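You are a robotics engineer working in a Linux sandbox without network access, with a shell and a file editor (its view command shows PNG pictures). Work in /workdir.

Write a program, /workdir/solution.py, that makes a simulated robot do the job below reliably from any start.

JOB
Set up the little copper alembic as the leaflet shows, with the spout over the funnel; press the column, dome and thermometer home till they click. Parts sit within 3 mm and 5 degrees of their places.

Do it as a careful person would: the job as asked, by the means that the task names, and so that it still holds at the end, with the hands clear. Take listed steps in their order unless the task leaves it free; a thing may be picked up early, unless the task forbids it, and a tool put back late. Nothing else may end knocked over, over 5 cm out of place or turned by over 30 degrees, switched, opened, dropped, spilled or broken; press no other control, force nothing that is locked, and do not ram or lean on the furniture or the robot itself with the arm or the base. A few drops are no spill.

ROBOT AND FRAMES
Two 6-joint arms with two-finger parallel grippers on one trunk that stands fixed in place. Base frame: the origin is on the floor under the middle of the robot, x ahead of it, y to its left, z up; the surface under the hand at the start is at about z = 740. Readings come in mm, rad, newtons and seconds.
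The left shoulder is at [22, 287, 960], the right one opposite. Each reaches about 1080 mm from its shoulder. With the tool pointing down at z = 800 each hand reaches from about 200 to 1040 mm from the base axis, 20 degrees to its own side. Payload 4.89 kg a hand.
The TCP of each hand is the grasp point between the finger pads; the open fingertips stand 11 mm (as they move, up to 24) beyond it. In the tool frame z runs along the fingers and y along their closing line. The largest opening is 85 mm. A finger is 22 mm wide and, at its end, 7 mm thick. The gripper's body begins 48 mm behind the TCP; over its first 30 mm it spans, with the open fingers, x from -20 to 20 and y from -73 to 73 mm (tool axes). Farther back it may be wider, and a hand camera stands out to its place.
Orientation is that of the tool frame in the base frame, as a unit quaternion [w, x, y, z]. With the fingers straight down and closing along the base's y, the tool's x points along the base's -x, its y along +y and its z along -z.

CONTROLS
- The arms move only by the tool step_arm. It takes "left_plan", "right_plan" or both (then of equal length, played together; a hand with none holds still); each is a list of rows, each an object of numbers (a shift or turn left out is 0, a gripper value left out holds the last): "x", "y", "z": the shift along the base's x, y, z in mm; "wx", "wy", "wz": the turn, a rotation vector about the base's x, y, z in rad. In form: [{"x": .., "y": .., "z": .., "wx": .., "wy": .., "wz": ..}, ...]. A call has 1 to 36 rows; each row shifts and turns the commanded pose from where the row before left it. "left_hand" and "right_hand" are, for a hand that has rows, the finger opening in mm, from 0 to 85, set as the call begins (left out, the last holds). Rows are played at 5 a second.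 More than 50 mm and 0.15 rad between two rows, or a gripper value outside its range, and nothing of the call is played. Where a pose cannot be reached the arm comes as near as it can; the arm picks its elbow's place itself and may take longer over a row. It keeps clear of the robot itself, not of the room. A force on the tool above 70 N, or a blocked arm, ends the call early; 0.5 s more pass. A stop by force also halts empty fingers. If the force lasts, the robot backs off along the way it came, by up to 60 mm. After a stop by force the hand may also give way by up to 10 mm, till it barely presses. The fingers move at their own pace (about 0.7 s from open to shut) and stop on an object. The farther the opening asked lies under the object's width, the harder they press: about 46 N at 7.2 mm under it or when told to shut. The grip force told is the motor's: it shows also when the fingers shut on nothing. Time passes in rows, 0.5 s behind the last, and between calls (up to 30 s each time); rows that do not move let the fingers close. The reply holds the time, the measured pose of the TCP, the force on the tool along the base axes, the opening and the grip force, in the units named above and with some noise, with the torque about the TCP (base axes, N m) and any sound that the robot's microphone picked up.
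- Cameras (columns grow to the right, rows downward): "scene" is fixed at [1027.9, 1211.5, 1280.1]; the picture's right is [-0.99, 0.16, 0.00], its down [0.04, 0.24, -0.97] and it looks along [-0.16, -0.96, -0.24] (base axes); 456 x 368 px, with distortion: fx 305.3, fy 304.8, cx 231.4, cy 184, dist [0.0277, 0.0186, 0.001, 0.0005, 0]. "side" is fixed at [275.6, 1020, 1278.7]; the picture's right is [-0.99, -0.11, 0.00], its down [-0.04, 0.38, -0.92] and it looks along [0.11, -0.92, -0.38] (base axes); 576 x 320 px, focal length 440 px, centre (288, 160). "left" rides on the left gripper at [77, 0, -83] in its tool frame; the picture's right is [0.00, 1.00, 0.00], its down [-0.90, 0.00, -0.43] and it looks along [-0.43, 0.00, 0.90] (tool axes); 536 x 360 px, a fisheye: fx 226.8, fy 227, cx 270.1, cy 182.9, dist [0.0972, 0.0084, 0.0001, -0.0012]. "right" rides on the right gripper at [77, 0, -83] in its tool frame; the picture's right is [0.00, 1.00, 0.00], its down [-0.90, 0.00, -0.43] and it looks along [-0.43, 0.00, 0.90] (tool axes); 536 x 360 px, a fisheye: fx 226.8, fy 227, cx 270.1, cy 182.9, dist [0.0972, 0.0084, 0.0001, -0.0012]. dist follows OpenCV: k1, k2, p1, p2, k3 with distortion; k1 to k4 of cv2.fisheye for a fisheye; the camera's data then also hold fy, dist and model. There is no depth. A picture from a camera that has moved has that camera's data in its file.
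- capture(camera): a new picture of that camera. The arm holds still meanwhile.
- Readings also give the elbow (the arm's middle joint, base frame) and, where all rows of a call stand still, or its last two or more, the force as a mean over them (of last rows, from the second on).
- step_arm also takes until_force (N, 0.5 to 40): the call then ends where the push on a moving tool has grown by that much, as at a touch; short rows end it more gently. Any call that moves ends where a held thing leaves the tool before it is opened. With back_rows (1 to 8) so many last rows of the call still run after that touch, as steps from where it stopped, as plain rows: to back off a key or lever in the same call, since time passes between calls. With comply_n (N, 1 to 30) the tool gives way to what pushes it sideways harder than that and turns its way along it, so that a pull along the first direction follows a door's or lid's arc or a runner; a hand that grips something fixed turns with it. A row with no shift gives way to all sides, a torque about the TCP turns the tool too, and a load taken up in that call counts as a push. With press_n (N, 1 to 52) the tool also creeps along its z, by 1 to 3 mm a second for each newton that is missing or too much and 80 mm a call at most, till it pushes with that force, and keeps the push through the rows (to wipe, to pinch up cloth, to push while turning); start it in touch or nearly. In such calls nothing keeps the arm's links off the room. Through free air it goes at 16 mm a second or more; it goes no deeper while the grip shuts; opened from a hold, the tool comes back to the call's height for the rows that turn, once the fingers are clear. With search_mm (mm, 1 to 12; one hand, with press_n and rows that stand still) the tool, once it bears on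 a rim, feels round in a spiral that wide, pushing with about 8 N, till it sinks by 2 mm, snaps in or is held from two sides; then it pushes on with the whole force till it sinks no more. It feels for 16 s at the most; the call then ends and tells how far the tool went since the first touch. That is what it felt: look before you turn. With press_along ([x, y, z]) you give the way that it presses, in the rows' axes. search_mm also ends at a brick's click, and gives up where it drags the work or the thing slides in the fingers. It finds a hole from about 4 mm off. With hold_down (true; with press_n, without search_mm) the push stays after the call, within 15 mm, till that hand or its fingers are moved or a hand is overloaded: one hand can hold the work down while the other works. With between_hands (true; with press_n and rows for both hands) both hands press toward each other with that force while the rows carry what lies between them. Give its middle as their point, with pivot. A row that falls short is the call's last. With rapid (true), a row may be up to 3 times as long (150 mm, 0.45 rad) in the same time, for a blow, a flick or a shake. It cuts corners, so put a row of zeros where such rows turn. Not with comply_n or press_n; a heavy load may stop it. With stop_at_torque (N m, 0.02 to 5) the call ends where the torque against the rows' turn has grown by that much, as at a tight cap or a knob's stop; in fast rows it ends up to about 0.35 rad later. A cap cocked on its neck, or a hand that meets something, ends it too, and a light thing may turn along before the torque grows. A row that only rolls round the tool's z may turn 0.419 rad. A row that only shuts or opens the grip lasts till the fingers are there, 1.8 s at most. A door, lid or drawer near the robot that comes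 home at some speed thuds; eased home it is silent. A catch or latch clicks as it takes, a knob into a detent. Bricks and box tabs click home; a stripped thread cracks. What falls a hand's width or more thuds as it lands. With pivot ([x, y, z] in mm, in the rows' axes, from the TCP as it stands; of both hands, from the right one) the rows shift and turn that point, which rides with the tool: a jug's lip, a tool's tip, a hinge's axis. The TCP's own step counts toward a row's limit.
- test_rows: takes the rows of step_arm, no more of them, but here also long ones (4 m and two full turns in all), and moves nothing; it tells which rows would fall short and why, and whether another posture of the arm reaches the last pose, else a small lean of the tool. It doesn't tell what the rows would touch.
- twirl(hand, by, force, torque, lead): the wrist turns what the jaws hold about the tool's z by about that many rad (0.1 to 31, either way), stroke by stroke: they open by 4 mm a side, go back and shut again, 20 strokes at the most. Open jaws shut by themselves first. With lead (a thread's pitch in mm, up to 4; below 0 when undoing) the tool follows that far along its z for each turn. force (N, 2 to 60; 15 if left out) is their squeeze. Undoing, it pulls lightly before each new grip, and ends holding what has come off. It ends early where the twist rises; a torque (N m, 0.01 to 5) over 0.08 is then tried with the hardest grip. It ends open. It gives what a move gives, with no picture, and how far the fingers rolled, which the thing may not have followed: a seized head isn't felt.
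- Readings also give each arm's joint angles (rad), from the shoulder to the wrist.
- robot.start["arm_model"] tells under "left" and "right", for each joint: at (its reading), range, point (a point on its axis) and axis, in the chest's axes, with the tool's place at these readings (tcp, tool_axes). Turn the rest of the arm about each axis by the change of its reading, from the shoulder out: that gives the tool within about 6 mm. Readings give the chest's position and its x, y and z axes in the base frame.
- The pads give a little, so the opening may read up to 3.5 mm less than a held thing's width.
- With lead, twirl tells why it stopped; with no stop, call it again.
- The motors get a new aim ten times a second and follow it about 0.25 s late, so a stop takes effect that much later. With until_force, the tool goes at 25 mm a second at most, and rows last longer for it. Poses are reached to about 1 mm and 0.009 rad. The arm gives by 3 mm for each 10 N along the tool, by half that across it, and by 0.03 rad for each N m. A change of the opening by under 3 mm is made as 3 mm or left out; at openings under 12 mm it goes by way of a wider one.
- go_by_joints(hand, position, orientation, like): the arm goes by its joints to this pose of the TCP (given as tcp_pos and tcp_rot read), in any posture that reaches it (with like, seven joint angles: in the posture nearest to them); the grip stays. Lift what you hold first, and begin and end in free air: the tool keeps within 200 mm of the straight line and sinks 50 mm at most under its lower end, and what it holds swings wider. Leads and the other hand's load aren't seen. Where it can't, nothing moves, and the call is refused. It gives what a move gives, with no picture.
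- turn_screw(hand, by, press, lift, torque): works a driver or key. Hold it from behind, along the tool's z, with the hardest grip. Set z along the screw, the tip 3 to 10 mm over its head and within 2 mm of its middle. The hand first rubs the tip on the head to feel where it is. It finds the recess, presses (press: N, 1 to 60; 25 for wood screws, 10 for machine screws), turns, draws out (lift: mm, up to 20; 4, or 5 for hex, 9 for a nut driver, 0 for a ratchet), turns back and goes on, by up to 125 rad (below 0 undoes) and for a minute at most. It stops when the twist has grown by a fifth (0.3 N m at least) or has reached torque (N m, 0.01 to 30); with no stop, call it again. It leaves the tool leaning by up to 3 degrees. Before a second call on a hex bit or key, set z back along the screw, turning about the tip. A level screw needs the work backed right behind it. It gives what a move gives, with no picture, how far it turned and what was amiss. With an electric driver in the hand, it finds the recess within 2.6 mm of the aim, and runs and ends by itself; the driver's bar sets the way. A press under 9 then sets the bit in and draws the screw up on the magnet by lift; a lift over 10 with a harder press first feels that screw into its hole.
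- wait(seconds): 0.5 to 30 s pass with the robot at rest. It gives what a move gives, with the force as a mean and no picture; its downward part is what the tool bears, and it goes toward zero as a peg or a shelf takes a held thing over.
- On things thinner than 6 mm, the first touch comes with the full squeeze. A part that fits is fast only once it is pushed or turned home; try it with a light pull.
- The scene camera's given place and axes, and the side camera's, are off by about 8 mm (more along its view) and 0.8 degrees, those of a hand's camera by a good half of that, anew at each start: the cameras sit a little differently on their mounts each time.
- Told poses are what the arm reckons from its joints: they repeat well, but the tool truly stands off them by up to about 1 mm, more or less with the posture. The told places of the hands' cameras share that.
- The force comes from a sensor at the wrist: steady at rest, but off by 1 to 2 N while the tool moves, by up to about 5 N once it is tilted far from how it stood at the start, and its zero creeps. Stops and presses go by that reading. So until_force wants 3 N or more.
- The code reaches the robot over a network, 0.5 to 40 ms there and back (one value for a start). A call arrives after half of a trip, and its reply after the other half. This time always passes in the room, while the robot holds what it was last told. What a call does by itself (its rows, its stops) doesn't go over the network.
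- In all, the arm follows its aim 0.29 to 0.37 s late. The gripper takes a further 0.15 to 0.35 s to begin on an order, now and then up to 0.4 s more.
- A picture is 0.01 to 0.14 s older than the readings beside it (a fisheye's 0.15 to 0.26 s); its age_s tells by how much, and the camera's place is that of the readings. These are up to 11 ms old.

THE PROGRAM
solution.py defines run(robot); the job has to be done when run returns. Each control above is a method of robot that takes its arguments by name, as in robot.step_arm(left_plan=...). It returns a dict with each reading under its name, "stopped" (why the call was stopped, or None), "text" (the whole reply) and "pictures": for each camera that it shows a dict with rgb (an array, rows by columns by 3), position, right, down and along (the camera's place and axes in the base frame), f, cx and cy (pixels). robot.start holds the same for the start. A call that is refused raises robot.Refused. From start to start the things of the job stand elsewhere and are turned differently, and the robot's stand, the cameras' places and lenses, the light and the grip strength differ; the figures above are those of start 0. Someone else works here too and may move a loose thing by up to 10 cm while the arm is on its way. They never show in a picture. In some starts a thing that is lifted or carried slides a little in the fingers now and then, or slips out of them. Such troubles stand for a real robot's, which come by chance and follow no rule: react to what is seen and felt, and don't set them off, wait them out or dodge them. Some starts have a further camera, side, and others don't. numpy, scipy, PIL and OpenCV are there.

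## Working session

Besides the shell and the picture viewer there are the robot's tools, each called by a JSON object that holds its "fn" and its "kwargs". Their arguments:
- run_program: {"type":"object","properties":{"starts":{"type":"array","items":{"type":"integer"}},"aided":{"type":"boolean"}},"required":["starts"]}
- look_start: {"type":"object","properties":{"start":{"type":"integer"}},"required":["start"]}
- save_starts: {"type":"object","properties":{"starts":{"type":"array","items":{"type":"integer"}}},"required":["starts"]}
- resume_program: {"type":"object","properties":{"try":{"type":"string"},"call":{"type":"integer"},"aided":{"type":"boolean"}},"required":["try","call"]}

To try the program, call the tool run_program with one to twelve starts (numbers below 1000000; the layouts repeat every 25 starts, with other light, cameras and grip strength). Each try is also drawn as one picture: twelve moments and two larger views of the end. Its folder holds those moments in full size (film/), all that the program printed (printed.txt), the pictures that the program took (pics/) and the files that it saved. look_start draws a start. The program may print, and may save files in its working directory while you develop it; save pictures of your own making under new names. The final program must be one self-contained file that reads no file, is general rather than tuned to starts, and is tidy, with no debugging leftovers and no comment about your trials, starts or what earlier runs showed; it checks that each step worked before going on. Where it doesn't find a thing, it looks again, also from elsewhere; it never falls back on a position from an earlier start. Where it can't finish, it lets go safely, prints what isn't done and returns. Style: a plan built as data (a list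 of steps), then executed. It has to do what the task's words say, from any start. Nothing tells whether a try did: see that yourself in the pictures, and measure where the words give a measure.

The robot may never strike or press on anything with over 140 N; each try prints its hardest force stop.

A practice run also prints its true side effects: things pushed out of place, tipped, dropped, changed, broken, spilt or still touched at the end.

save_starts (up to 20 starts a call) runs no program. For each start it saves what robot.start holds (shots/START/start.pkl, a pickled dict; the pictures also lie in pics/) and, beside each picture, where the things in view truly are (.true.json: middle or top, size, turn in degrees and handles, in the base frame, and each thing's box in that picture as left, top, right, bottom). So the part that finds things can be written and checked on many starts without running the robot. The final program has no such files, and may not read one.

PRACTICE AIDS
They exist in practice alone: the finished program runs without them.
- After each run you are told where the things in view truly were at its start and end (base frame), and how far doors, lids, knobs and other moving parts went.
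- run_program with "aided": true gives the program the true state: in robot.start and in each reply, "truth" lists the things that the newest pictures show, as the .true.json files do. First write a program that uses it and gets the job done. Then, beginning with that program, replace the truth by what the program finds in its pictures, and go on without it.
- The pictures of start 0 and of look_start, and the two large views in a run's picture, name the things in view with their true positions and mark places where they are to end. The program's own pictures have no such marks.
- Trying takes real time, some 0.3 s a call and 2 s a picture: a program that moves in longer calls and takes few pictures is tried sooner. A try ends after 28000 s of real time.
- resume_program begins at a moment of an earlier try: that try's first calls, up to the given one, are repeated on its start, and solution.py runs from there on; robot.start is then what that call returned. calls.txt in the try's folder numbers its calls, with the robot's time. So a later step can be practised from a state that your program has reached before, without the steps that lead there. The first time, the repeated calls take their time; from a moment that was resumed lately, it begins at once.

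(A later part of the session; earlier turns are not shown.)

```bash
cd /workdir; cat src/f_find.py src/g_hand.py
```

```text
# ---------------------------------------------------------------- searching in pictures

# Mean and spread of log(red / green), log(green / blue) and log(green), each against the board's.
COLOURS = {"copper": [(0.7, 1.05, -0.7), (0.3, 0.55, 0.7)], "brass": [(0.33, 1.4, -0.2), (0.15, 0.55, 0.45)],
           "iron": [(0.27, 0.35, -1.65), (0.25, 0.35, 0.5)], "blue": [(-0.3, -0.65, -1.0), (0.45, 0.3, 0.6)],
           "white": [(0.06, 0.02, 0.35), (0.06, 0.08, 0.4)], "steel": [(0.11, 0.12, -0.4), (0.11, 0.2, 0.6)],
           "paper": [(0.08, 0.05, 0.3), (0.07, 0.08, 0.4)], "mirrored wood": [(0.22, 0.38, -0.5), (0.1, 0.3, 0.35)],
           "wood through blue": [(0.28, -0.45, -1.3), (0.25, 0.4, 0.5)]}
MAY_LOOK = {"white": "steel", "steel": "mirrored wood", "blue": "wood through blue"}
CONVINCING, CERTAIN = 0.48, 0.6
SIGHT_LINES = unit(np.array([[np.cos(2.4 * k) * np.sqrt(1 - z * z), np.sin(2.4 * k) * np.sqrt(1 - z * z), z]
                             for k, z in enumerate(np.linspace(-0.997, 0.997, 300))]))


def floor_height(points):
    """The height of the slab, the board or the table under points in the slab's frame."""
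    under = [((points[..., :2] > b.low[:2]) & (points[..., :2] < b.high[:2])).all(axis=-1) for b in (SLAB, BOARD)]
    return np.select(under, [SLAB.high[2], BOARD.high[2]], TABLE.high[2])


def floor_gap(part, T, slab):
    """How far a part at a pose stays clear of the slab, the board and the table."""
    points = apply(inv(slab) @ T, part.core)
    return min(block.distance(points).min() for block in (SLAB, BOARD, TABLE))


@cache
def sketches(part):
    """For each of the sight lines: points of the part's outline, their tangents, and points of its face."""
    result, shapes = [], part.shapes[:part.body]
    skin = np.concatenate([shape.skin(part.radius / 5) for shape in shapes])
    for eye in part.middle + 300 * SIGHT_LINES:
        points, tangents, weight = (np.concatenate(a) for a in zip(*(s.outline(eye, part.radius / 9) for s in shapes)))
        covered = hidden(np.r_[points, skin], eye, [(shapes, np.eye(4))])
        total, face = np.cumsum(weight * ~covered[:len(points)]), skin[~covered[len(points):]]
        some = np.searchsorted(total, total[-1] * np.arange(0.5, 48) / 48)
        result.append((points[some], tangents[some], face[np.linspace(0, len(face) - 1, 16).astype(int)]))
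    return [np.array(a) for a in zip(*result)]


@cache
def attitudes(part):
    """The ways in which a part may stand or lie, as poses over the point of the floor under its middle."""
    if part.round:
        turns = [turn(UP, heading) @ turn(EY, tilt) for tilt in range(0, 181, 12)
                 for heading in np.linspace(0, 360, 1 + int(27 * np.sin(np.radians(tilt))), endpoint=False)]
    else:
        rolls = [turn(EX, roll) for roll in range(-135, 136, 15)]
        leans = [turn(EY, part.resting_tilt(0, roll) + more) @ roll for roll in rolls for more in (-10, 0, 10)]
        turns = [turn(UP, heading) @ lean for heading in range(0, 360, 10) for lean in leans]
    return np.array([part.on_floor(attitude) for attitude in turns])


def board_grey(views, slab):
    """The logarithm of the board's colour in the pictures of one camera."""
    board = apply(slab, grid(range(-215, -95, 20), range(-390, 391, 20), [-22]))
    light = np.concatenate([sample(np.log(view.rgb + 8), view.project(board)[None])[0, view.sees(board, [])]
                            for view in views])
    return np.median(light[light[:, 0] - light[:, 2] < 0.5], axis=0)


class Clues:
    """What one picture offers to a search: edges by direction, colours, and what is not yet explained."""

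    def __init__(self, view):
        self.view, self.colours = view, {}
        self.tint = (np.log(view.rgb + 8) - view.hand.grey) @ np.float32([[1, 0, 0], [-1, 1, 1], [0, -1, 0]])
        self.tint[..., 2] = np.minimum(self.tint[..., 2], 0.5)
        scale = 4 * full_contrast(view.rgb)[..., None]
        dx, dy = cv2.Sobel(view.rgb, -1, 1, 0) / scale, cv2.Sobel(view.rgb, -1, 0, 1) / scale
        power, self.twice_angle = dot(dx, dx) + dot(dy, dy), np.arctan2(2 * dot(dx, dy), dot(dx, dx) - dot(dy, dy))
        self.edge = power / (power + 0.2 ** 2)
        self.open = view.inside(grid(*map(range, power.shape))[:, ::-1]).reshape(power.shape).astype(np.float32)
        self.cover(*view.fingers)

    def explain(self, shapes, T):
        self.cover(shapes, T)
        self.view.discount(shapes, T)

    def cover(self, shapes, T):
        for shape in shapes:
            outline = cv2.convexHull(self.view.project(apply(T, shape.skin(12))).round().astype(np.int32))
            cv2.fillConvexPoly(self.open, outline, 0)
            cv2.polylines(self.open, [outline], True, 0, 3)

    def colour(self, name):
        if name not in self.colours:
            mean, width = np.array(COLOURS[name], np.float32)
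            self.colours = dict(list(self.colours.items())[-1:])
            self.colours[name] = np.exp(-0.5 * np.sum(((self.tint - mean) / width) ** 2, axis=2))
        return self.colours[name]

    def at(self, image, points):
        """An image's values where points fall, and whether they are in open view."""
        uv = self.view.project(points).reshape(-1, points.shape[-2], 2)
        return sample(image, uv).reshape(points.shape[:-1]), sample(self.open, uv).reshape(points.shape[:-1])

    def stack(self, colour, stride):
        """The eight edge maps and the colour map, forgiving a miss by about the stride, with a wide border."""
        maps = [self.edge * self.open * np.maximum(np.cos(self.twice_angle - k * np.pi / 4), 0) ** 2 for k in range(8)]
        maps = [cv2.dilate(m, np.ones((stride | 1,) * 2)) for m in maps]
        maps = [cv2.blur(m, (stride | 1,) * 2) - 0.6 * cv2.blur(m, (6 * stride + 5,) * 2) + 0.3 for m in maps]
        maps.append(cv2.blur(self.colour(colour) * self.open, (stride | 1,) * 2))
        return np.pad(np.clip(190 * np.array(maps), 0, 255).astype(np.uint8), ((0, 0), *[(14 * stride,) * 2] * 2))


def find_leaflet(clues, slab):
    """The pose at which the leaflet's border has paper on its inner side and none on its outer side."""
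    (x0, y0, _), (x1, y1, _) = LEAFLET.low, LEAFLET.high
    inner, outer = (apply(LEAFLET.frame, Block((x0 - m, y0 - m, 0), (x1 + m, y1 + m, 0)).outline(None, 40 + m / 9)[0])
                    for m in (-9, 9))
    papers, best = [cv2.blur(clue.colour("paper"), (5, 5)) for clue in clues], np.array([300, -120, 0])
    for ranges in [(range(-120, 121, 15), range(-240, 241, 15), range(-25, 26, 5)),
                   (range(-9, 10, 3), range(-9, 10, 3), (-2, 0, 2))]:
        trials = best + grid(*ranges)
        poses = np.array([slab @ pose((x, y, TABLE.high[2])) @ turn(UP, heading) for x, y, heading in trials])
        score = 0
        for sign, border in ((1, inner), (-1, outer)):
            points = apply(poses, border)
            values, visible = np.stack([clue.at(paper, points) for clue, paper in zip(clues, papers)], axis=1)
            score = score + sign * np.mean((values * visible).sum(axis=0) / (visible.sum(axis=0) + 0.3), axis=1)
        best = trials[score.argmax()]
    return poses[score.argmax()]


def likely_spots(part, clues, slab, count):
    """Places on the floor over which the pictures agree on something of the part's size and colour."""
    xs, ys, size = range(-288, 400, 8), range(-528, 529, 8), part.radius if part.round else 30
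    spots = grid(xs, ys, [0])
    spots[:, 2] = floor_height(spots)
    points, total, seen = apply(slab, spots) + np.array([0.1, 0.3, 0.55, 0.8])[:, None, None] * part.height * UP, 0, 0
    for clue in clues:
        colour, edge = (cv2.GaussianBlur(image * clue.open, (0, 0), size / 3.5)
                        for image in (clue.colour(part.colour), clue.edge))
        value, visible = clue.at(np.log(colour * edge + 2e-3) + 6.2, points)
        visible = visible * np.minimum(350 / norm(points - clue.view.eye), 1) ** 3
        total, seen = total + value * visible, seen + visible
    merit = (total / (seen + 0.3)).max(axis=0).reshape(len(xs), len(ys))
    merit, best = (merit - 0.6 * cv2.GaussianBlur(merit, (0, 0), size / 5)).ravel(), []
    merit[TABLE.distance(spots - 40 * UP) > 0] = -9
    for _ in range(count):
        best.append(spots[merit.argmax()].copy())
        merit[norm(spots - best[-1]) < max(25, 0.8 * size)] = -9
    return apply(slab, best)


def match_sketches(part, clues, slab, spot, stacks):
    """How well the part's sketches match near a spot, and the pose in which they match best, for a few tilts."""
    step, poses = max(2.4, 0.075 * part.radius), attitudes(part)
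    places = spot + grid(*[step * np.arange(-9, 10)] * 2, [-10, -5, 0, 5])
    middle, total, seen = spot + 0.4 * part.height * UP, 0, 0
    for clue in nearest([clue for clue in clues if clue.at(clue.open, middle[None])[0] > 0.5], middle, 7, []):
        view = clue.view
        stride = max(1, round(step * view.focal[0] / norm(middle - view.eye)))
        if (clue, stride) not in stacks:
            stacks[clue, stride] = sliding_window_view(clue.stack(part.colour, stride), (28 * stride + 1,) * 2, (1, 2))
        sight = ((view.eye - middle) @ poses[:, :3, :3] @ SIGHT_LINES.T).argmax(axis=1)
        points, tangents, face = (a[sight] for a in sketches(part))
        uv = view.project(spot + apply(poses, np.concatenate([points, face], axis=1)))
        run = view.project(spot + apply(poses, points + 0.1 * tangents)) - uv[:, :48]
        channel = np.full(uv.shape[:2], 8)
        channel[:, :48] = np.round(np.arctan2(-run[..., 0], run[..., 1]) * 8 / np.pi) % 8
        u, v = np.clip(uv.round(), 0, np.subtract(view.rgb.shape[1::-1], 1)).astype(int).T
        response = stacks[clue, stride][..., ::stride, ::stride][channel.T, v, u].sum(axis=0, dtype=np.uint16)
        shift = (view.project(places + middle - spot) - view.project(middle)) / stride
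        across, down = np.clip(shift.round() + 14, 0, 28).astype(int).T
        visible = clue.at(clue.open, places + middle - spot)[0]
        total, seen = total + (response[:, down, across] / np.float32(64 * 190) - 0.3) * visible, seen + visible
    if np.isscalar(seen):
        return []
    score, band = total / (seen + 0.7), np.digitize(angle(poses[:, :3, 2], UP), [30, 65, 115, 150])
    found = []
    for members in (np.flatnonzero(band == k) for k in set(band)):
        k, place = np.unravel_index(score[members].argmax(), (len(members), len(places)))
        found.append((score[members[k], place], pose(places[place]) @ poses[members[k]]))
    return found


def nearest(clues, point, count, others):
    ranked = sorted(clues, key=lambda clue: norm(point - clue.view.eye))
    return list(itertools.islice((clue for clue in ranked if clue.view.sees(point[None], others)[0]), count))


def likeness(part, T, clues, others):
    """How well edges and colours bear out that a part is at a pose."""
    share, _ = support(part.shapes[:part.body], T, [clue.view for clue in clues], others)
    points, values = apply(T, part.core), [np.zeros(5)]
    for clue in clues:
        colour = np.maximum(clue.colour(part.colour), clue.colour(MAY_LOOK.get(part.colour, part.colour)))
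        values.append(clue.at(colour, points)[0][clue.view.sees(points, others)])
    return share * min(np.concatenate(values).mean() / (0.38 if part.colour == "copper" else 0.25), 1)


def settle(part, T, clues, others):
    """The pose near T that suits the pictures best, after its merit."""
    near = nearest(clues, apply(T, part.middle), 6, others)
    reaches = ROUGH if part.round else (7, 7, 5, 5) + ROUGH
    T = fit(part.shapes[:part.body], T, [clue.view for clue in near], others, reaches)
    return likeness(part, T, near, others), T


def oddness(part, T, slab, skins):
    """What speaks against a pose: the part would float, or stick in the floor, the wall, the shirt or some skin."""
    points = apply(T, part.core)
    afloat = max(abs(floor_gap(part, T, slab)), *(-b.at(slab).distance(points).min() for b in (SCREENS[0], SHIRT)))
    overlap = np.isfinite(skins.query(points, distance_upper_bound=3)[0]).mean()
    return 0.02 * np.clip(afloat - 2.5, 0, 15) + max(overlap - 0.03, 0)


def best_distinct(part, rated, count):
    """So many of the best of some rated poses that differ from each other; upright ones are a little preferred."""
    kept = []
    for _, T in sorted(rated, key=lambda entry: -entry[0] - 0.02 * (entry[1][2, 2] > 0.85)):
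        if all(norm(apply(T, part.middle) - apply(U, part.middle)) > 0.3 * part.radius
               or angle(T[:3, 2], U[:3, 2]) > 20 for U in kept):
            kept.append(T)
            if len(kept) == count:
                break
    return kept


def search(part, clues, slab, others, hints):
    """The best pose for a part among the hints or else anywhere on the table, after its merit."""
    settled = [settle(part, settle(part, T, clues, others)[1], clues, others) for T in hints]
    rated = [(0, None)] + [(merit + 0.05 * (merit > CONVINCING), T) for merit, T in settled]
    stacks, skins = {}, cKDTree(np.concatenate([apply(T, s.skin(5)) for shapes, T in others for s in shapes]))
    for enough, spots, counts in ((CERTAIN, 18, (8, 4, 2, 1)), (CONVINCING + 0.05, 50, (40, 8, 3, 1))):
        if max(merit for merit, _ in rated) > enough:
            break
        guesses = [guess for spot in likely_spots(part, clues, slab, spots)
                   for guess in match_sketches(part, clues, slab, spot, stacks)]
        for count in counts:
            settled = [settle(part, T, clues, others) for T in best_distinct(part, guesses, count)]
            guesses = [(merit - oddness(part, T, slab, skins), T) for merit, T in settled]
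            rated += guesses
    return max(rated, key=lambda entry: entry[0])


def spun(part, T, clues, others):
    """T, turned about the part's axis till its spout lies where the pictures are redder than on both sides of it.
    Where they show no spout, it stays."""
    spins, covers = np.arange(-180, 180, 2), [(part.shapes[:part.body], T), *others]
    poses, evidence = np.array([T @ turn(UP, spin) for spin in spins]), 0.04 * (abs(spins) < 5)
    points = apply(poses, np.concatenate([shape.skin(5) for shape in part.shapes[part.body:]]))
    for clue in nearest(clues, apply(T, part.middle), 6, others):
        seen = clue.view.sees(points.reshape(-1, 3), covers).reshape(points.shape[:2])
        red = np.where(seen, clue.at(clue.tint[..., 0], points)[0], np.nan)
        ridge = red - np.fmax(np.roll(red, 5, axis=0), np.roll(red, -5, axis=0))
        evidence = evidence + np.nan_to_num(np.clip(ridge, -0.2, 0.2)).mean(axis=1)
    return poses[evidence.argmax()]


# ---------------------------------------------------------------- driving a hand

GIVE = 0.42  # mm by which a press leaves the commanded pose ahead of the tool, for each newton


class Trouble(Exception):
    """Something went wrong that a fresh look and another attempt may mend."""


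@dataclass
class Load:
    """A part in a hand: where it and the tool were when it was taken and the fingers' opening then, its pose in the
    tool frame, and how far off the hand's camera reads that."""
    part: Part
    grip: Grip
    origin: np.ndarray
    pick: np.ndarray
    gap: float
    held: np.ndarray
    misreading: np.ndarray
    lost: bool = False

    @property
    def awkward(self):
        """A long part that was taken up lying may roll in the fingers, and their camera sees little of it."""
        return not self.part.round and self.origin[2, 2] < 0.9


class Hand:
    """One arm with its gripper and camera. `aim` is the commanded pose, `tool` the measured one."""

    def __init__(self, robot, side):
        self.robot, self.side, self.arm = robot, side, Arm(side)
        self.read(robot.start)
        picture = robot.start["pictures"][side]
        self.lever = camera_axes(picture).T @ (picture["position"] - self.tool[:3, 3])
        self.camera = inv(self.tool) @ pose(picture["position"], camera_axes(picture))
        self.mount, self.grey = np.eye(4), None
        self.aim, self.load, self.clicked = self.tool, None, False

    def read(self, reply):
        turned = Rotation.from_quat(np.roll(reply[self.side + "_tcp_rot"], -1))
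        self.tool = pose(reply[self.side + "_tcp_pos"], turned.as_matrix())
        self.gap = reply[self.side + "_finger_gap"]

    @property
    def posture(self):
        return self.arm.solve(self.aim)

    @property
    def parked(self):
        return norm((self.posture - self.arm.home) * JOINT_WEIGHT) < 20

    @property
    def carried(self):
        return self.tool @ self.load.held

    @property
    def pinch(self):
        return self.tool @ pose((fingertip(self.load.grip.width) - self.load.grip.reach) * UP)

    def sagged(self, share):
        """The load's pose if it swings by a share of the way to where it hangs straight down from the fingers."""
        pinch = self.pinch[:3, 3]
        way = difference(swing(apply(self.carried, self.load.part.centroid) - pinch, -UP), np.eye(4))
        return nudged(pose(pinch), share * way) @ pose(-pinch) @ self.carried

    def play(self, poses, gap=None, **options):
        """One call through the poses. Returns why it was stopped, if it was."""
        rows = [dict(zip(("x", "y", "z", "wx", "wy", "wz"), difference(b, a).tolist()))
                for a, b in zip([self.aim, *poses], poses)]
        if gap is not None:
            options[self.side + "_hand"] = float(gap)
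        reply = self.robot.step_arm(**{self.side + "_plan": rows}, **options)
        self.read(reply)
        self.aim = self.tool if reply["stopped"] else poses[-1]
        self.clicked |= bool(re.search("heard:.*(snap|click)", reply["text"]))
        if self.load and ("left the tool" in str(reply["stopped"]) or self.gap < self.load.grip.width - 4.5):
            self.load.lost = True
            raise Trouble(f"the {self.load.part.name} slipped out of the fingers")
        return reply["stopped"]

    def follow(self, path, stride, gap=None, **options):
        """Runs gently along a path, a function of 0..1, with at most about `stride` mm in a row."""
        coarse = path(np.linspace(0, 1, 9))
        steps = np.array([difference(b, a) for a, b in zip(coarse, coarse[1:])])
        rows = int(13 * max(norm(steps[:, :3]).max(), 340 * norm(steps[:, 3:]).max()) / stride) + 2
        calls = rows // 33 + 1
        for k in range(calls):
            ease = (1 - np.cos(np.linspace(0, np.pi, rows // calls + 2)[1:])) / 2
            poses = path((k + ease) / calls)
            stopped = self.play([*poses, poses[-1]], gap, **options)
            if stopped:
                raise Trouble(f"the {self.side} arm was stopped: {stopped}")
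        lag = difference(self.tool, self.aim)
        self.aim = self.tool if norm(lag[:3]) > 1.5 else nudged(self.aim, 0.4 * lag)
        if norm(lag[:3]) > 8:
            raise Trouble(f"the {self.side} arm fell short")

    def swing_to(self, posture, gap=None):
        start = self.posture
        self.follow(lambda t: self.arm.pose(start + t[:, None] * (posture - start))[0], 34 if self.load else 46, gap)

    def slide_to(self, T, stride=16, **options):
        start, step = self.aim, difference(T, self.aim)
        self.follow(lambda t: np.array([nudged(start, share * step) for share in t]), stride, **options)

    def feel_down(self, distance):
        """Sinks slowly till the hand touches something, and tells whether it did."""
        for heights in np.array_split(np.arange(distance), int(distance / 36) + 1):
            if self.play([raised(self.aim, -1 - k) for k in range(len(heights))], until_force=4):
                return True
        return False

    def press(self, force, **options):
        if not self.play([self.aim] * 8, press_n=force, press_along=[0, 0, -1], **options):
            self.aim = raised(self.tool, -GIVE * force)

    def press_till_click(self, travel):
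        """Presses harder and harder, till something clicks or the hand has sunk by more than travel."""
        height = self.tool[2, 3]
        for force in (18, 23, 28, 34, 40, 46, 52, 52):
            if not self.clicked and height - self.tool[2, 3] < travel:
                self.press(force)

    def set_gap(self, gap):
        self.play([self.aim] * 6, gap)

    def let_go(self):
        grip, self.load = self.load.grip, None
        self.play([self.tool] * 6, grip.opening)

    def picture(self):
        return View(self.robot.capture(camera=self.side)["pictures"][self.side], self)

    def see_load(self, views, others):
        """How pictures show the load shifted in the fingers, which leave it free mainly along their faces; None if
        they don't show it."""
        load, shapes, axes = self.load, self.load.part.shapes, np.kron(np.eye(2), self.tool[:3, :3])
        stiffness = axes @ np.diag([0.3, 30, 0.1, 3e4, 6e2, 3e4]) @ axes.T
        rounds = [[(0, 0, 0, 0)], grid([0], range(-60, 61, 10), [0], (0, 6, 12))]
        if load.awkward:
            stiffness, rounds = 0 * stiffness, [grid(range(-32, 33, 8), (-18, -9, 0, 9, 18), (-9, 0, 9), [0])]
        elif abs(self.gap - load.gap) > 1.5:
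            stiffness, rounds = 0 * stiffness, [grid(range(-90, 91, 15), range(-45, 46, 15), [0], [0])]
        pinch = self.pinch
        for slips in rounds:
            poses = [raised(pinch @ turn(EY, pitch) @ turn(UP, yaw) @ turn(EX, roll) @ inv(pinch) @ self.carried, -drop)
                     for roll, pitch, yaw, drop in slips]
            for count in (len(poses), len(poses) // 12):
                poses[:count] = [fit(shapes, T, views, others, COARSE, stiffness) for T in poses[:count]]
                poses.sort(key=lambda T: -support(shapes, T, views, others)[0])
            share, length = support(shapes, poses[0], views, others)
            if share > 0.48 and length > 2 * load.part.radius:
                return difference(inv(self.tool) @ poses[0], load.held)
        return None

    def note_shift(self, shift):
        if norm(shift[:3]) > 1.2 or norm(shift[3:]) > 0.025:
            self.load.held = nudged(self.load.held, shift)
```

```bash
cd /workdir; cat src/h_table.py
```

```text
# ---------------------------------------------------------------- getting about and knowing where things are

SIGHT = unit(np.array([-0.3, 0, 0.95]))
VIEW_TURNS = np.array([turn(UP, heading) @ turn(EY, lean) @ DOWN
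                       for heading in range(-180, 180, 20) for lean in (-32, -15, 0, 17)])
LEAFLET_ZONE = Block((150, -520, -32), (545, 100, 240))
PARTS_ZONE = Block((-270, -520, -32), (545, 520, 118))


class Table:
    """The poses of the slab, the leaflet and the parts. A part without a place is in a hand or has to be found."""

    def __init__(self, robot):
        self.hands = [Hand(robot, "left"), Hand(robot, "right")]
        self.first_views = [View(robot.start["pictures"][hand.side], hand) for hand in self.hands]
        self.slab, self.leaflet = find_slab(self.first_views), None
        self.places, self.last_seen, self.seated = {}, {}, set()

    def other(self, hand):
        return self.hands[hand is self.hands[0]]

    @property
    def missing(self):
        held = [hand.load.part for hand in self.hands if hand.load]
        return [part for part in PLAINEST_FIRST if part not in self.places and part not in held]

    def note(self, part, T):
        self.places[part] = raised(T, max(-floor_gap(part, T, self.slab), 0))

    def forget(self, part):
        self.seated.discard(part)
        self.last_seen[part] = self.places.pop(part)

    def things(self, but=None):
        """What may stand in the way of a look at a part."""
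        fixed = [(FITTINGS[4:], self.slab)] + ([] if self.leaflet is None else [([LEAFLET], self.leaflet)])
        return fixed + [(part.shapes, T) for part, T in self.places.items() if part is not but]

    def room(self, hand, gap, places=None, load=None, other_posture=None, wary=True):
        """Where a hand may go; while parts are missing, a wary one stays above all that may stand on the table."""
        zones = [SLAB, BOARD, TABLE, SHIRT, *SCREENS, *TOWEL_RAIL] + ([PARTS_ZONE] if wary and self.missing else [])
        blocks = [block.at(self.slab) for block in zones] + ROBOT_BODY
        blocks.append(LEAFLET_ZONE.at(self.slab) if self.leaflet is None else LEAFLET.at(self.leaflet).grown(7))
        skins = [apply(T, part.skin) for part, T in (self.places if places is None else places).items()]
        other = self.other(hand).arm
        clouds = [(cKDTree(np.concatenate(skins + [apply(self.slab, FITTINGS_SKIN)])), 0),
                  other.cloud(other.home if other_posture is None else other_posture)]
        return Room(hand.arm, gap, blocks, clouds, load)

    def travel(self, hand, posture, gap=None):
        """Takes a hand round everything to a posture; if possible with room for its load to sag."""
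        if posture[2] == 0:
            raise Trouble(f"the {hand.side} arm does not reach that far")
        ways = [((0,), TRAVEL_MARGIN, 130), ((0,), 6, 70), ((0,), 4, 200), ((0,), WORK_MARGIN, 100)]
        for sags, margin, detour in [((0, 0.7, 1.4), 6, 130)] * bool(hand.load) + ways:
            load = hand.load and apply(inv(hand.tool) @ np.array([*map(hand.sagged, sags)]), hand.load.part.hull)
            room = self.room(hand, max(hand.gap, gap or 0), None, load, self.other(hand).posture)
            if max(sags) and room.clearance(np.array([hand.posture, posture])).min() < WORK_MARGIN:
                continue
            route = room.route(hand.posture, posture, margin, detour)
            if route is not None:
                for stop in route[1:]:
                    hand.swing_to(stop, gap)
                return
        raise Trouble(f"the {hand.side} arm has no free way")

    def park(self, hand):
        if not hand.parked:
            self.travel(hand, hand.arm.home)

    def withdraw(self, hand):
        """Draws a hand back along its fingers and up out of the parts, as far as there is room."""
        if hand.parked:
            return
        room = self.room(hand, hand.gap, other_posture=self.other(hand).posture, wary=False)
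        top = apply(self.slab, PARTS_ZONE.high)[2] + 45
        for move in (lambda T, s: backed(T, s * STANDOFF), lambda T, s: raised(T, s * max(top - T[2, 3], 0))):
            poses = np.array([move(hand.aim, share) for share in np.linspace(0, 1, 9)])
            clearance = room.clearance_at(poses)
            free = np.cumprod(clearance > min(clearance[0] - 3, WORK_MARGIN)).sum()
            hand.slide_to(poses[max(free - 1, 0)], 12)

    def look(self, hand, point, distance, count, at=None):
        """Pictures of a point from so many different sides, as far as the hand gets there."""
        other = self.other(hand)
        if not other.load:
            self.park(other)
        tools = np.concatenate([VIEW_TURNS] * 2)
        sights, far = tools[:, :3, :3] @ SIGHT, np.repeat([1, 1.35], len(VIEW_TURNS))
        eyes = point - distance * far[:, None] * sights
        tools[:, :3, 3] = eyes - tools[:, :3, :3] @ hand.camera[:3, 3]
        postures = hand.arm.solve(tools)
        free = np.flatnonzero(self.room(hand, 85, other_posture=other.posture).clearance(postures) > 2 * TRAVEL_MARGIN)
        probes, things = point + 18 * np.array([EX, EY, -EX, -EY, UP]), self.things(at)
        merit = np.array([-12. * hidden(probes, eyes[k], things).sum() - 45 * (far[k] - 1) for k in free])
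        views, novelty = [], np.full(len(free), 55.)
        while len(views) < count and np.isfinite(merit).any():
            pick = np.argmax(merit + novelty - norm((postures[free] - hand.posture) * JOINT_WEIGHT) / 45)
            k, merit[pick] = free[pick], -np.inf
            self.travel(hand, postures[k], 85)
            views.append(hand.picture())
            novelty = np.minimum(novelty, 0.8 * angle(sights[free], sights[k])
                                 + 0.15 * angle(tools[free, :3, 0], tools[k, :3, 0]))
        return views

    def sweep(self, shift):
        """Pictures of the slab and of both ends of the table, from places that vary with shift."""
        views = []
        for hand, side in zip(self.hands, (1, -1)):
            views += self.look(hand, apply(self.slab, (-shift, shift * side, 0)), 260, 4)
            views += self.look(hand, apply(self.slab, (shift - 50, (300 + shift) * side, 0)), 320, 4)
        return views

    def survey(self):
        """Finds the slab, calibrates both cameras on it, and finds the leaflet and the parts."""
        for shift in (0, 40, -40):
            views = self.sweep(shift)
            for guess in (self.slab, find_slab(views)):
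                for hand in self.hands:
                    hand.mount = np.eye(4)
                self.slab, share = calibrate(guess, views, self.hands)
                if share > 0.45:
                    for hand in self.hands:
                        hand.grey = board_grey([v for v in views + self.first_views if v.hand is hand], self.slab)
                    self.leaflet = find_leaflet([Clues(view) for view in views], self.slab)
                    return self.search(views)
        raise Trouble("the slab is not to be seen")

    def search(self, views):
        """Looks through pictures for all missing parts."""
        clues = [Clues(view) for view in views]
        for clue in clues:
            clue.view.discount(FITTINGS, self.slab)
            for shapes, T in self.things()[1:]:
                clue.explain(shapes, T)
        for part in self.missing:
            hints = [self.slab @ NECK_REST] if part is NECK else []
            if part in self.last_seen:
                hints += [self.last_seen[part], STEP_OF[part].pose(self.slab)]
            merit, T = search(part, clues, self.slab, self.things(), hints)
            if merit > CONVINCING:
                self.note(part, spun(part, T, clues, self.things()) if part.body else T)
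                for clue in clues:
                    clue.explain(part.shapes[:part.body], T)

    def find_missing(self):
        """Looks for missing parts round where they were last seen, then all over the table."""
        for part, distance in itertools.product(self.missing, (280, 400)):
            if part in self.missing and part in self.last_seen:
                point = apply(self.last_seen[part], part.middle)
                point[2] = self.slab[2, 3] + 40
                views = self.look(self.hands[int(point[1] < 0)], point, distance, 5)
                self.notice_moves(views)
                self.search(views)
        for shift in (40, -40):
            if self.missing:
                views = self.sweep(shift)
                for part in set(self.places) - self.seated:
                    self.forget(part)
                self.search(views)
        if self.missing:
            raise Trouble(f"the {self.missing[0].name} is not to be seen")

    def is_gone(self, part, views):
        """Whether the pictures ought to show a part at its place, and don't."""
        T, others = self.places[part], self.things(part)
        near = [view for view in views if norm(view.eye - T[:3, 3]) < 450]
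        share, length = support(part.shapes, T, near, others)
        if length < 3.5 * part.radius or share > 0.45:
            return False
        U = fit(part.shapes, T, near, others, ROUGH, np.diag([1, 1, 1, 3e3, 3e3, 3e3]))
        return support(part.shapes, U, near, others)[0] < 0.4

    def notice_moves(self, views, parts=None):
        for part in parts or set(self.places) - self.seated:
            if self.is_gone(part, views):
                self.forget(part)

    def measure(self, part, views, upright=False):
        """Fits a part to fresh pictures, if it is still about where it was."""
        others, clues = self.things(part), [Clues(view) for view in views]
        stiffness = np.diag([0, 0, 0, 1, 1, 0]) * (3e4 if upright else 1e3)
        T = fit(part.shapes[:part.body], self.places[part], views, others, COARSE, stiffness)
        if likeness(part, T, clues, others) < 0.42:
            self.forget(part)
            raise Trouble(f"the {part.name} is not where it was")
        if part.body:
            T = fit(part.shapes, spun(part, T, clues, others), views, others, FINE, stiffness)
        self.note(part, T)

    def inspect(self, hand, part, count):
        """Has a close look at a part, and returns the pictures."""
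        views = self.look(hand, apply(self.places[part], part.middle), 200, count, part)
        self.measure(part, views, part in self.seated)
        self.expect_unmoved(views)
        return views

    def check_load(self, hand):
        """Notes where a load has slid to in the fingers; the other hand helps unless it has plainly slid little."""
        load, helper = hand.load, self.other(hand)
        own = None if load.awkward else hand.see_load([hand.picture()], self.things())
        if own is not None and norm(own[3:]) < 0.3:
            return hand.note_shift(own - load.misreading)
        self.places[load.part] = hand.carried
        try:
            views = self.look(helper, apply(hand.carried, load.part.middle), 240, 3, load.part)
            self.park(helper)
        finally:
            del self.places[load.part]
        shift = hand.see_load(views, [(finger_blocks(hand.gap), hand.tool), *self.things()])
        if shift is not None or own is not None:
            hand.note_shift(own if shift is None else shift)
        elif load.awkward or abs(hand.gap - load.gap) > 1.5:
            raise Trouble(f"it is not clear how the {load.part.name} sits in the fingers")

    def expect_unmoved(self, views, parts=None):
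        self.notice_moves(views, parts)
        if self.missing:
            raise Trouble(f"the {self.missing[0].name} has been moved")

    def free_spots(self, part):
        """A few roomy and level places on the board, as poses."""
        spots = grid(range(-190, 91, 20), range(-360, 361, 20), [BOARD.high[2]])
        reach = part.radius * np.array([EX, EY, -EX, -EY])
        level = (floor_height(spots[:, None] + reach) == BOARD.high[2]).all(axis=1)
        skins = [apply(inv(self.slab) @ T, other.hull) for other, T in self.places.items() if other is not part]
        room = cKDTree(np.concatenate(skins + [FITTINGS_SKIN])[:, :2]).query(spots[:, :2])[0]
        merit = np.where(level & (room > part.radius + 12), room - 0.1 * abs(spots[:, 1]), -np.inf)
        chosen = []
        while len(chosen) < 4 and np.isfinite(merit).any():
            chosen.append(spots[merit.argmax()])
            merit[norm(spots - chosen[-1]) < 90] = -np.inf
        return [self.slab @ pose(spot) for spot in chosen]

    def resting_places(self, part):
        """Pairs of poses: where a part may be let go of for the time being, and where it then comes to rest."""
        spots, headings = self.free_spots(part), range(0, 360, 45)
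        if part is NECK:
            places = [self.slab @ NECK_REST @ turn(UP, heading) for heading in (0, -15, 25, 180, 160, 195)]
            places += [spot @ part.on_floor(turn(UP, heading) @ turn(EX, roll))
                       for heading in headings for roll in (90, -90) for spot in spots[:2]]
            return list(zip(places, places))
        return [[spot @ part.on_floor(turn(UP, heading) @ turn(EY, t)) for t in (tilt, part.resting_tilt(tilt))]
                for tilt in (0, -45, -90) if tilt or part.stands
                for heading in (headings if tilt or part.keyed else [0]) for spot in spots]
```

```bash
cd /workdir; cat src/i_job.py; cat mishaps.py; cat hooks.py
```

```text
# ---------------------------------------------------------------- doing the job

ATTEMPTS = 6


@dataclass
class Carry:
    """One way to take a part to a goal: the tool's pose where it picks it and where it places it."""
    cost: float
    hand: Hand
    grip: Grip
    pick: np.ndarray
    place: np.ndarray


class Job:
    def __init__(self, robot):
        self.table = Table(robot)
        self.clicked, self.measured_by, self.doubted, self.regrips = set(), {}, [], 0

    # ---- choosing how to hold a part

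    def grasp_costs(self, hand, part, grip, T, lean_limits):
        """What speaks against each grasp of a grip with the part at T; infinite where the hand has no room or leans
        by more than the limit for that slant."""
        tools = (T @ grip.grasps).reshape(-1, 4, 4)
        lean = angle(tools[:, :3, 2], -UP)
        rest = {other: place for other, place in self.table.places.items() if other is not part}
        wide, shut = self.table.room(hand, grip.opening, {**rest, part: T}), self.table.room(hand, grip.width, rest)
        slack = np.where(part.admits(grip) & (lean < np.repeat(lean_limits, grip.grasps.shape[1])), 8., -1)
        for room, poses, margin in [
                (wide, tools, WORK_MARGIN), (shut, tools, WORK_MARGIN), (wide, backed(tools, STANDOFF), TRAVEL_MARGIN),
                (shut, raised(tools, HOVER), TRAVEL_MARGIN), (shut, raised(tools, HOVER / 2), WORK_MARGIN),
                (wide, backed(tools, STANDOFF / 4), WORK_MARGIN), (wide, backed(tools, STANDOFF / 2), WORK_MARGIN)]:
            left = slack > 0
            slack[left] = np.minimum(slack[left], room.clearance_at(poses[left]) - margin)
        lever = dot(np.cross(apply(T, part.centroid) - tools[:, :3, 3], UP), tools[:, :3, 1])
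        cost = np.where(slack > 0, (lean / 15) ** 2 + (lever / 15) ** 2 + 0.8 * (8 - slack), np.inf)
        shape = grip.grasps.shape[:2]
        return cost.reshape(shape), tools.reshape(*shape, 4, 4), hand.arm.solve(tools).reshape(*shape, 6)

    def best_carry(self, part, start, goal, hands):
        best = None
        for grip, hand in itertools.product(part.grips, hands):
            if best and best.cost < grip.dislike:
                continue
            pick_cost, picks, pick_postures = self.grasp_costs(hand, part, grip, start, np.full(len(SLANTS), 68))
            usable = np.isfinite(pick_cost).any(axis=1)
            if not usable.any():
                continue
            place_cost, places, place_postures = self.grasp_costs(hand, part, grip, goal, 100 * usable)
            way = norm((pick_postures[:, :, None] - place_postures[:, None]) * JOINT_WEIGHT)
            stretch = np.maximum(1.3 - pick_postures[..., 2], 0) * 8 + abs(pick_postures[..., 5]) / 3
            cost = (pick_cost + stretch)[:, :, None] + place_cost[:, None] + way / 200 + grip.dislike
            if part.keyed:
                cost[:, ~np.eye(cost.shape[1], dtype=bool)] = np.inf
            slant, a, b = np.unravel_index(cost.argmin(), cost.shape)
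            if cost.min() < (best.cost if best else np.inf):
                best = Carry(cost.min(), hand, grip, picks[slant, a], places[slant, b])
        return best

    def goal(self, step):
        """Where the part of a step goes: at its place, as far as the play in what carries it allows."""
        goal = step.pose(self.table.slab)
        if step.on:
            height = step.place[2] + step.depth - STEP_OF[step.on].place[2]
            off = (apply(self.table.places[step.on], height * UP) - goal[:3, 3]) * [1, 1, 0]
            goal = pose(unit(off) * max(norm(off) - step.play, 0)) @ goal
        return goal

    # ---- handling a part

    def fetch(self, hand, part, goal):
        """Takes a part up and brings it over a goal."""
        table = self.table
        views = table.inspect(hand, part, 2)
        planned = table.places[part]
        carry = self.best_carry(part, planned, goal, [hand])
        if not carry:
            raise Trouble(f"the {hand.side} hand has no room to take the {part.name}")
        table.travel(hand, hand.arm.solve(backed(carry.pick, STANDOFF)), carry.grip.opening)
        views.append(hand.picture())
        table.expect_unmoved(views[-1:], [part])
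        table.measure(part, views)
        T, grasp = table.places[part], inv(planned) @ carry.pick
        if not part.keyed:
            T = T @ swing(EX, (inv(T) @ planned)[:3, 0] * [1, 1, 0])
        hand.slide_to(backed(T @ grasp, 45))
        hand.slide_to(T @ grasp, 6, until_force=7)
        table.expect_unmoved([hand.picture()], [part])
        hand.set_gap(max(carry.grip.width - 14, 0))
        table.forget(part)
        if abs(hand.gap - carry.grip.width) > 4:
            hand.set_gap(carry.grip.opening)
            raise Trouble(f"the fingers missed the {part.name}")
        held = inv(grasp)
        held[[0, 2], 3] = (inv(hand.tool) @ T)[[0, 2], 3]
        hand.load = Load(part, carry.grip, T, hand.aim, hand.gap, held, np.zeros(6))
        if not hand.load.awkward and (shift := hand.see_load([hand.picture()], table.things())) is not None:
            limit = np.repeat([1.2, 0.025], 3)
            hand.load.misreading = np.clip(shift, -limit, limit)
        hand.slide_to(raised(hand.aim, HOVER), 10)
        table.travel(hand, hand.arm.solve(raised(carry.place, HOVER)))

    def hover(self, hand, goal, height):
        """Brings the load to a height over a goal, going by how it now sits in the fingers."""
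        self.table.check_load(hand)
        if not hand.load.part.keyed:
            goal = pose(goal[:3, 3], (swing(hand.carried[:3, 2], goal[:3, 2]) @ hand.carried)[:3, :3])
        tool, high = goal @ inv(hand.load.held), max(hand.carried[2, 3] - goal[2, 3] - 15, height)
        needed = np.array([raised(tool, high), tool, backed(tool, STANDOFF)])
        too_far = norm(difference(tool, hand.tool)[3:]) > 1
        if too_far or self.table.room(hand, hand.gap).clearance_at(needed).min() < -4:
            raise Trouble(f"the {hand.load.part.name} has slid too far in the fingers")
        for lift in (high, height, height):
            hand.slide_to(raised(tool, lift), 10, until_force=9)

    def release(self, hand, T):
        self.table.places[hand.load.part] = T
        hand.let_go()
        hand.slide_to(backed(hand.aim, STANDOFF), 12)

    def lower(self, hand, goal, depth, radius, tight=False):
        """Lowers the load into a seat so deep, feeling round for it if it lands on the rim. Tells whether it is in."""
        self.hover(hand, goal, depth + 12)
        if not hand.feel_down(depth + 22):
            return False
        for options in (dict(force=14 if tight else 7), dict(force=10, search_mm=radius)):
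            hand.press(**options)
            if (tight and hand.clicked) or hand.carried[2, 3] - goal[2, 3] < depth * (0.75 if tight else 0.5):
                return True
        return False

    def set_down(self, hand, goal):
        self.lower(hand, goal, 14, 4)
        self.release(hand, hand.carried)

    def may_let_go(self, hand, goal):
        """An awkward load may have turned in the fingers instead of sinking into its seat, so it is looked at."""
        if not hand.load.awkward:
            return True
        self.table.check_load(hand)
        return norm(apply(hand.carried, hand.load.part.hull) - apply(goal, hand.load.part.hull)).max() < 8

    def seat(self, hand, step, goal):
        for radius in (4, 6, 9):
            if self.lower(hand, goal, step.depth, radius, step.click) and self.may_let_go(hand, goal):
                return
            hand.slide_to(raised(hand.tool, 25), 6)
        raise Trouble(f"the {step.part.name} does not go into its seat")

    def press_on_top(self, hand, part):
        """Presses a part home with the fingertips."""
        table, gap = self.table, 8
        top = pose(apply(table.places[part], part.height * UP))
        tools = np.array([top @ turn(UP, h) @ backed(DOWN, fingertip(gap)) for h in range(0, 360, 15)])
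        room = table.room(hand, gap, {other: T for other, T in table.places.items() if other is not part})
        free = tools[np.minimum(room.clearance_at(tools), room.clearance_at(raised(tools, 30))) > WORK_MARGIN]
        if not len(free):
            raise Trouble(f"there is no room to press the {part.name} home")
        tool = free[norm((hand.arm.solve(free) - hand.posture) * JOINT_WEIGHT).argmin()]
        hand.set_gap(gap)
        table.travel(hand, hand.arm.solve(raised(tool, 30)))
        hand.slide_to(raised(tool, 16))
        if hand.feel_down(24):
            hand.press_till_click(9)
        hand.play([raised(hand.tool, height) for height in (2, 5, 9, 14, 18, 20, 20)])
        hand.slide_to(raised(hand.aim, 30), 10)

    def set_aside(self, part, goal=None):
        """Puts a part down on the board; if possible so that it can be taken from there to a goal."""
        table, choice = self.table, None
        for T, rest in table.resting_places(part):
            leads_on = goal is None or self.best_carry(part, rest, goal, table.hands)
            carry = (leads_on or not choice) and self.best_carry(part, table.places[part], T, table.hands)
            if carry:
                choice = carry.hand, T, rest
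                if leads_on:
                    break
        if not choice:
            table.forget(part)
            raise Trouble(f"no hand can take the {part.name}")
        hand, T, rest = choice
        self.fetch(hand, part, T)
        self.set_down(hand, T)
        if T[2, 2] < 0.9:
            table.places[part] = rest
            table.withdraw(hand)
            table.forget(part)

    # ---- the steps

    def confirm(self, hand, step, leniency):
        """Looks whether the part of a step sits where it belongs."""
        table, part = self.table, step.part
        table.inspect(hand, part, 3)
        self.measured_by[part] = hand
        T, goal = table.places[part], step.pose(table.slab)
        off = apply(T, part.middle[2] * UP) - apply(goal, part.middle[2] * UP)
        degrees = max(angle(T[:3, k], goal[:3, k]) for k in ((0, 2) if part.keyed else (2,)))
        if not self.is_fast(part) and max(norm(off[:2]) - step.tolerance, norm(off) - 2.6, degrees - 4) > leniency:
            table.seated.discard(part)
            raise Trouble(f"the {part.name} sits {norm(off):.1f} mm and {degrees:.0f} degrees off its place")

    def covering(self, part):
        """The seated parts that stand on or over a part, topmost first."""
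        above = [step.part for step in PLAN if part in (step.on, step.over) and step.part in self.table.seated]
        return [top for other in above for top in self.covering(other) + [other]]

    def is_fast(self, part):
        return any(other in self.clicked for other in [part, *self.covering(part)])

    def do(self, step, leniency):
        table, part = self.table, step.part
        if part in self.clicked:
            table.seated.add(part)
            return self.confirm(table.hands[0], step, leniency)
        if self.covering(part) and not self.is_fast(part):
            return self.set_aside(self.covering(part)[0])
        carry = self.best_carry(part, table.places[part], self.goal(step), table.hands)
        if not carry:
            self.regrips += 1
            return self.set_aside(part, self.goal(step))
        hand = carry.hand
        if step.on and self.measured_by.get(step.on) is not hand:
            self.confirm(hand, STEP_OF[step.on], leniency + 1)
        goal = self.goal(step)
        self.fetch(hand, part, goal)
        hand.clicked = False
        try:
            self.seat(hand, step, goal)
            if step.click:
                hand.press_till_click(9)
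            self.release(hand, goal)
            if step.flat_top and not hand.clicked:
                self.press_on_top(hand, part)
        finally:
            if step.click and hand.clicked:
                self.clicked.add(part)
        if step.click and not hand.clicked:
            raise Trouble(f"the {part.name} did not click")
        table.seated.add(part)
        self.confirm(hand, step, leniency)

    def put_back(self, hand):
        if hand.load and not hand.load.lost:
            hand.slide_to(raised(hand.tool, 30), 10)
            self.table.travel(hand, hand.arm.solve(raised(hand.load.pick, HOVER)))
            self.set_down(hand, hand.load.origin)

    def empty(self, hand):
        """Opens the fingers, after lowering what they still hold onto whatever is below."""
        if not hand.load:
            return
        try:
            if not hand.load.lost:
                hand.feel_down(int(hand.carried[2, 3] - self.table.slab[2, 3]) + 45)
        finally:
            self.table.last_seen[hand.load.part] = hand.carried
            self.doubted = [part for part in self.table.seated if not self.covering(part)]
            hand.let_go()

    def get_clear(self):
        """Leaves the hands empty and away from the parts."""
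        for hand in self.table.hands:
            for action in (self.put_back, self.empty, self.table.withdraw):
                try:
                    action(hand)
                except Trouble as trouble:
                    print(f"While getting clear: {trouble}")

    @property
    def to_do(self):
        return [step for step in PLAN if step.part not in self.table.seated]

    def complete(self):
        """Works through the plan; a step that fails, or comes undone, is taken up again."""
        failures, troubled, last_look = dict.fromkeys(PLAN, 0), False, [FUNNEL, COOLER]
        while self.to_do or troubled or self.doubted or last_look:
            step = (self.to_do or PLAN[-1:])[0]
            try:
                if troubled:
                    self.get_clear()
                    troubled = False
                elif self.table.leaflet is None:
                    self.table.survey()
                elif self.table.missing:
                    self.table.find_missing()
                elif self.doubted:
                    part = self.doubted.pop()
                    if part in self.table.seated:
                        self.confirm(self.measured_by.get(part, self.table.hands[0]), STEP_OF[part], 1)
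                elif self.to_do:
                    self.do(step, 0.4 * failures[step])
                else:
                    self.doubted, last_look = last_look, []
            except Trouble as trouble:
                print(f"While setting the {step.part.name}: {trouble}")
                failures[step], troubled = failures[step] + 1, True
                if failures[step] > ATTEMPTS:
                    raise
            if self.regrips > 2 * ATTEMPTS:
                raise Trouble(f"no grip takes the {step.part.name} to its place")


def run(robot):
    job = Job(robot)
    for action in (job.complete, job.get_clear, *(partial(job.table.park, hand) for hand in job.table.hands)):
        try:
            action()
        except (Trouble, robot.Refused) as trouble:
            print(f"Giving up: {trouble}")
    print("Not done: " + ", ".join(step.part.name for step in job.to_do) if job.to_do else "The alembic is set up.")
# development only: drops parts at a random moment of the carry to exercise the recovery
DROP=[]; RNG=[None]
_init2=Job.__init__
def init2(self,robot):
    _init2(self,robot); g=RNG[0]=np.random.default_rng(int(np.sum(robot.start['pictures']['left']['rgb'],dtype=np.int64)))
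    DROP.extend([NECK]+[[BURNER,TRIVET,POT,SIEVE,COLUMN,DOME,FLASK,STAND,THERMOMETER][k] for k in g.choice(9,3,False)])
    say('drop',[p.name for p in DROP],loud=True)
Job.__init__=init2
_swing=Hand.swing_to
def swing_to(self,posture,gap=None):
    if self.load and self.load.part in DROP:
        DROP.remove(self.load.part); q=self.posture; a=RNG[0].uniform(0,1)**2
        _swing(self,q+a*(posture-q)); self.load.lost=True; say('dropping at',brief(self.carried),loud=True)
        self.play([self.aim]*4,self.load.grip.opening); raise Trouble('test drop of '+self.load.part.name)
    _swing(self,posture,gap)
Hand.swing_to=swing_to


# ================================================================ development hooks
import pickle, time, traceback, builtins
np.set_printoptions(precision=1,suppress=True,linewidth=200)
LOG=dict(views=[],calls=[],truth={}); JOB=[None]; NOW=dict(tag='',clock=0,calls=0)
NAMES={'spirit burner':BURNER,'iron trivet':TRIVET,'still pot':POT,'herb sieve':SIEVE,'still column':COLUMN,'onion dome':DOME,'little flask':FLASK,'cooler stand':STAND,'little funnel':FUNNEL,'coil cooler':COOLER,'swan neck':NECK,'still thermometer':THERMOMETER}
LOGF=open('log.txt','w')
def say(*a,loud=False):
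    for f in [LOGF]+[None]*loud: builtins.print(f"[{NOW['calls']} {NOW['clock']:.0f}s cpu{time.process_time():.0f}]",*a,file=f,flush=True)
def print(*a):
    say('!!',*a,loud=True); NOW['troubles']=NOW.get('troubles',0)+1
    if NOW['troubles']==13 or (sum('not to be seen' in str(x) for x in a) and NOW.setdefault('unseen',NOW['calls'])<NOW['calls']): raise RuntimeError('cut short in development')
def brief(T):
    L=inv(JOB[0].table.slab)@T; return f"{L[:3,3]} tilt {angle(L[:3,2],UP):.1f} hd {np.degrees(np.arctan2(L[1,0],L[0,0])):.1f}"
def extra(text):
    return [l for l in text.split('chest axes')[-1].split('\n')[1:] if l.strip() and not l.startswith(('stops so far','head pan'))]
def true(part):
    t=[LOG['truth'][n] for n in NAMES if NAMES[n] is part and n in LOG['truth']]
    return (t[0]['centre'],t[0].get('tilt')) if t else ''
class Spy:
    def __init__(s,r): s.r=r; s.start=r.start; s.Refused=r.Refused; s.note(r.start)
    def note(s,reply):
        for t in reply.get('truth') or []:
            o=LOG['truth'].get(t['name'])
            if o and t['name'] in NAMES and norm(np.subtract(o['centre'],t['centre']))>3 and t['name'] not in NOW['tag'] and (t['name'] not in NAMES or NAMES[t['name']].name not in NOW['tag']): say('   TRUTH moved',t['name'],o['centre'],t['centre'],t.get('tilt'))
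            LOG['truth'][t['name']]=t
        NOW['clock']=reply.get('clock',NOW['clock'])
    def step_arm(s,**k):
        NOW['calls']+=1; r=s.r.step_arm(**k); s.note(r); e=[l[:230] for l in extra(r['text']) if 'mean' not in l and 'as much as was asked' not in l]
        h='left' if 'left_plan' in k else 'right'
        LOG['calls'].append(dict(n=NOW['calls'],tag=NOW['tag'],ask={a:b for a,b in k.items() if 'plan' not in a},rows=len(k[h+'_plan']),side=h,clock=r['clock'],stopped=r['stopped'],**{a:r[h+'_'+a] for a in('tcp_pos','tcp_rot','finger_gap','gripper_force','wrist_force','wrist_torque')}))
        if e: say('   robot:',e,'at',r[h+'_tcp_pos'],'gap',r[h+'_finger_gap'],'of',len(k[h+'_plan']),'rows',NOW['tag'])
        return r
    def capture(s,camera):
        NOW['calls']+=1; r=s.r.capture(camera=camera); s.note(r); j=JOB[0].table; h=j.hands[camera=='right']; p=dict(r['pictures'][camera])
        LOG['views'].append(dict(pic=p,side=camera,tool=h.tool,gap=h.gap,tag=NOW['tag'],call=NOW['calls'],truth=r.get('truth'),places={k.name:v for k,v in j.places.items()},held=(h.load.part.name,h.load.held) if h.load else None))
        return r
def wrap(cls,name,show=None):
    f=getattr(cls,name) if cls else globals()[name]
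    def g(*a,**k):
        old=NOW['tag']; NOW['tag']=old+'/'+name+''.join(':'+(x.part if isinstance(x,Step) else x).name for x in a if isinstance(x,(Step,Part)))
        try: r=f(*a,**k)
        finally: NOW['tag']=old
        try: show and show(r,*a,**k)
        except Exception as e: say('hook error',name,repr(e))
        return r
    setattr(cls,name,g) if cls else globals().__setitem__(name,g)
_init=Job.__init__
def init(self,robot): JOB[0]=self; _init(self,robot)
Job.__init__=init
_run=run
def run(robot):
    try: _run(Spy(robot))
    except Exception as e: say(str(e) if 'cut short' in str(e) else "".join(l.split("\n")[0].split(",",1)[-1] for l in traceback.format_exception(e))[-600:],loud=True)
    j=JOB[0].table; LOG.update(slab=j.slab,leaflet=j.leaflet,hands={h.side:dict(mount=h.mount,lever=h.lever) for h in j.hands},places={k.name:v for k,v in j.places.items()})
    pickle.dump(LOG,open('log.pkl','wb')); say('end',loud=True)
def force(): return LOG['calls'][-1]['wrist_force']
def at(h): return brief(h.carried) if h.load else 'tool '+brief(h.tool)
for n in('do','fetch','seat','press_on_top','confirm','get_clear','set_aside','set_down'): wrap(Job,n)
for n in('survey','find_missing','inspect'): wrap(Table,n)
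wrap(None,'calibrate',lambda r,s,v,H: say('slab',r[0][:3,3],round(r[1],2),[difference(h.mount,np.eye(4))*[1,1,1,57,57,57] for h in H]))
RATED=[]
wrap(None,'settle',lambda r,*a: RATED.append(int(100*r[0])))
wrap(None,'search',lambda r,part,*a: (say(' search',part.name,r[1] is not None and brief(r[1]),int(100*r[0]),sorted(RATED)[::-1][:4],true(part)),RATED.clear()))
wrap(Table,'is_gone',lambda r,t,part,views: (r or len(views)==1) and say('  gone?',part.name,r,np.array(support(part.shapes,t.places[part],views,t.things(part)))*[100,1]))
wrap(Table,'measure',lambda r,t,part,views,*a: say(' measure',part.name,brief(t.places[part]),[int(100*support(part.shapes,t.places[part],[v],t.things(part))[0]) for v in views],'like',int(100*likeness(part,t.places[part],[Clues(v) for v in views],t.things(part))),true(part)))
wrap(Table,'forget',lambda r,t,part: say('  forget',part.name))
wrap(Job,'best_carry',lambda r,self,part,*a: r and 'set_aside' not in NOW['tag'].split('/')[-1] and say(' carry',part.name,r.hand.side,'grip',part.grips.index(r.grip),round(r.cost,1),'lean',angle(r.pick[:3,2],-UP).round(),angle(r.place[:3,2],-UP).round()))
wrap(Hand,'see_load',lambda r,h,v,o: say('  load',len(v),r if r is None else r*[1,1,1,57,57,57],'gap',h.gap))
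wrap(Hand,'feel_down',lambda r,h,d: say('  touch',r,at(h),force()))
wrap(Hand,'press',lambda r,h,*a,**k: say('  press',*a,*k.values(),at(h),force(),h.gap))
wrap(Job,'fetch',lambda r,self,hand,part,goal: say(' fetched',part.name,'for',brief(goal)))
```

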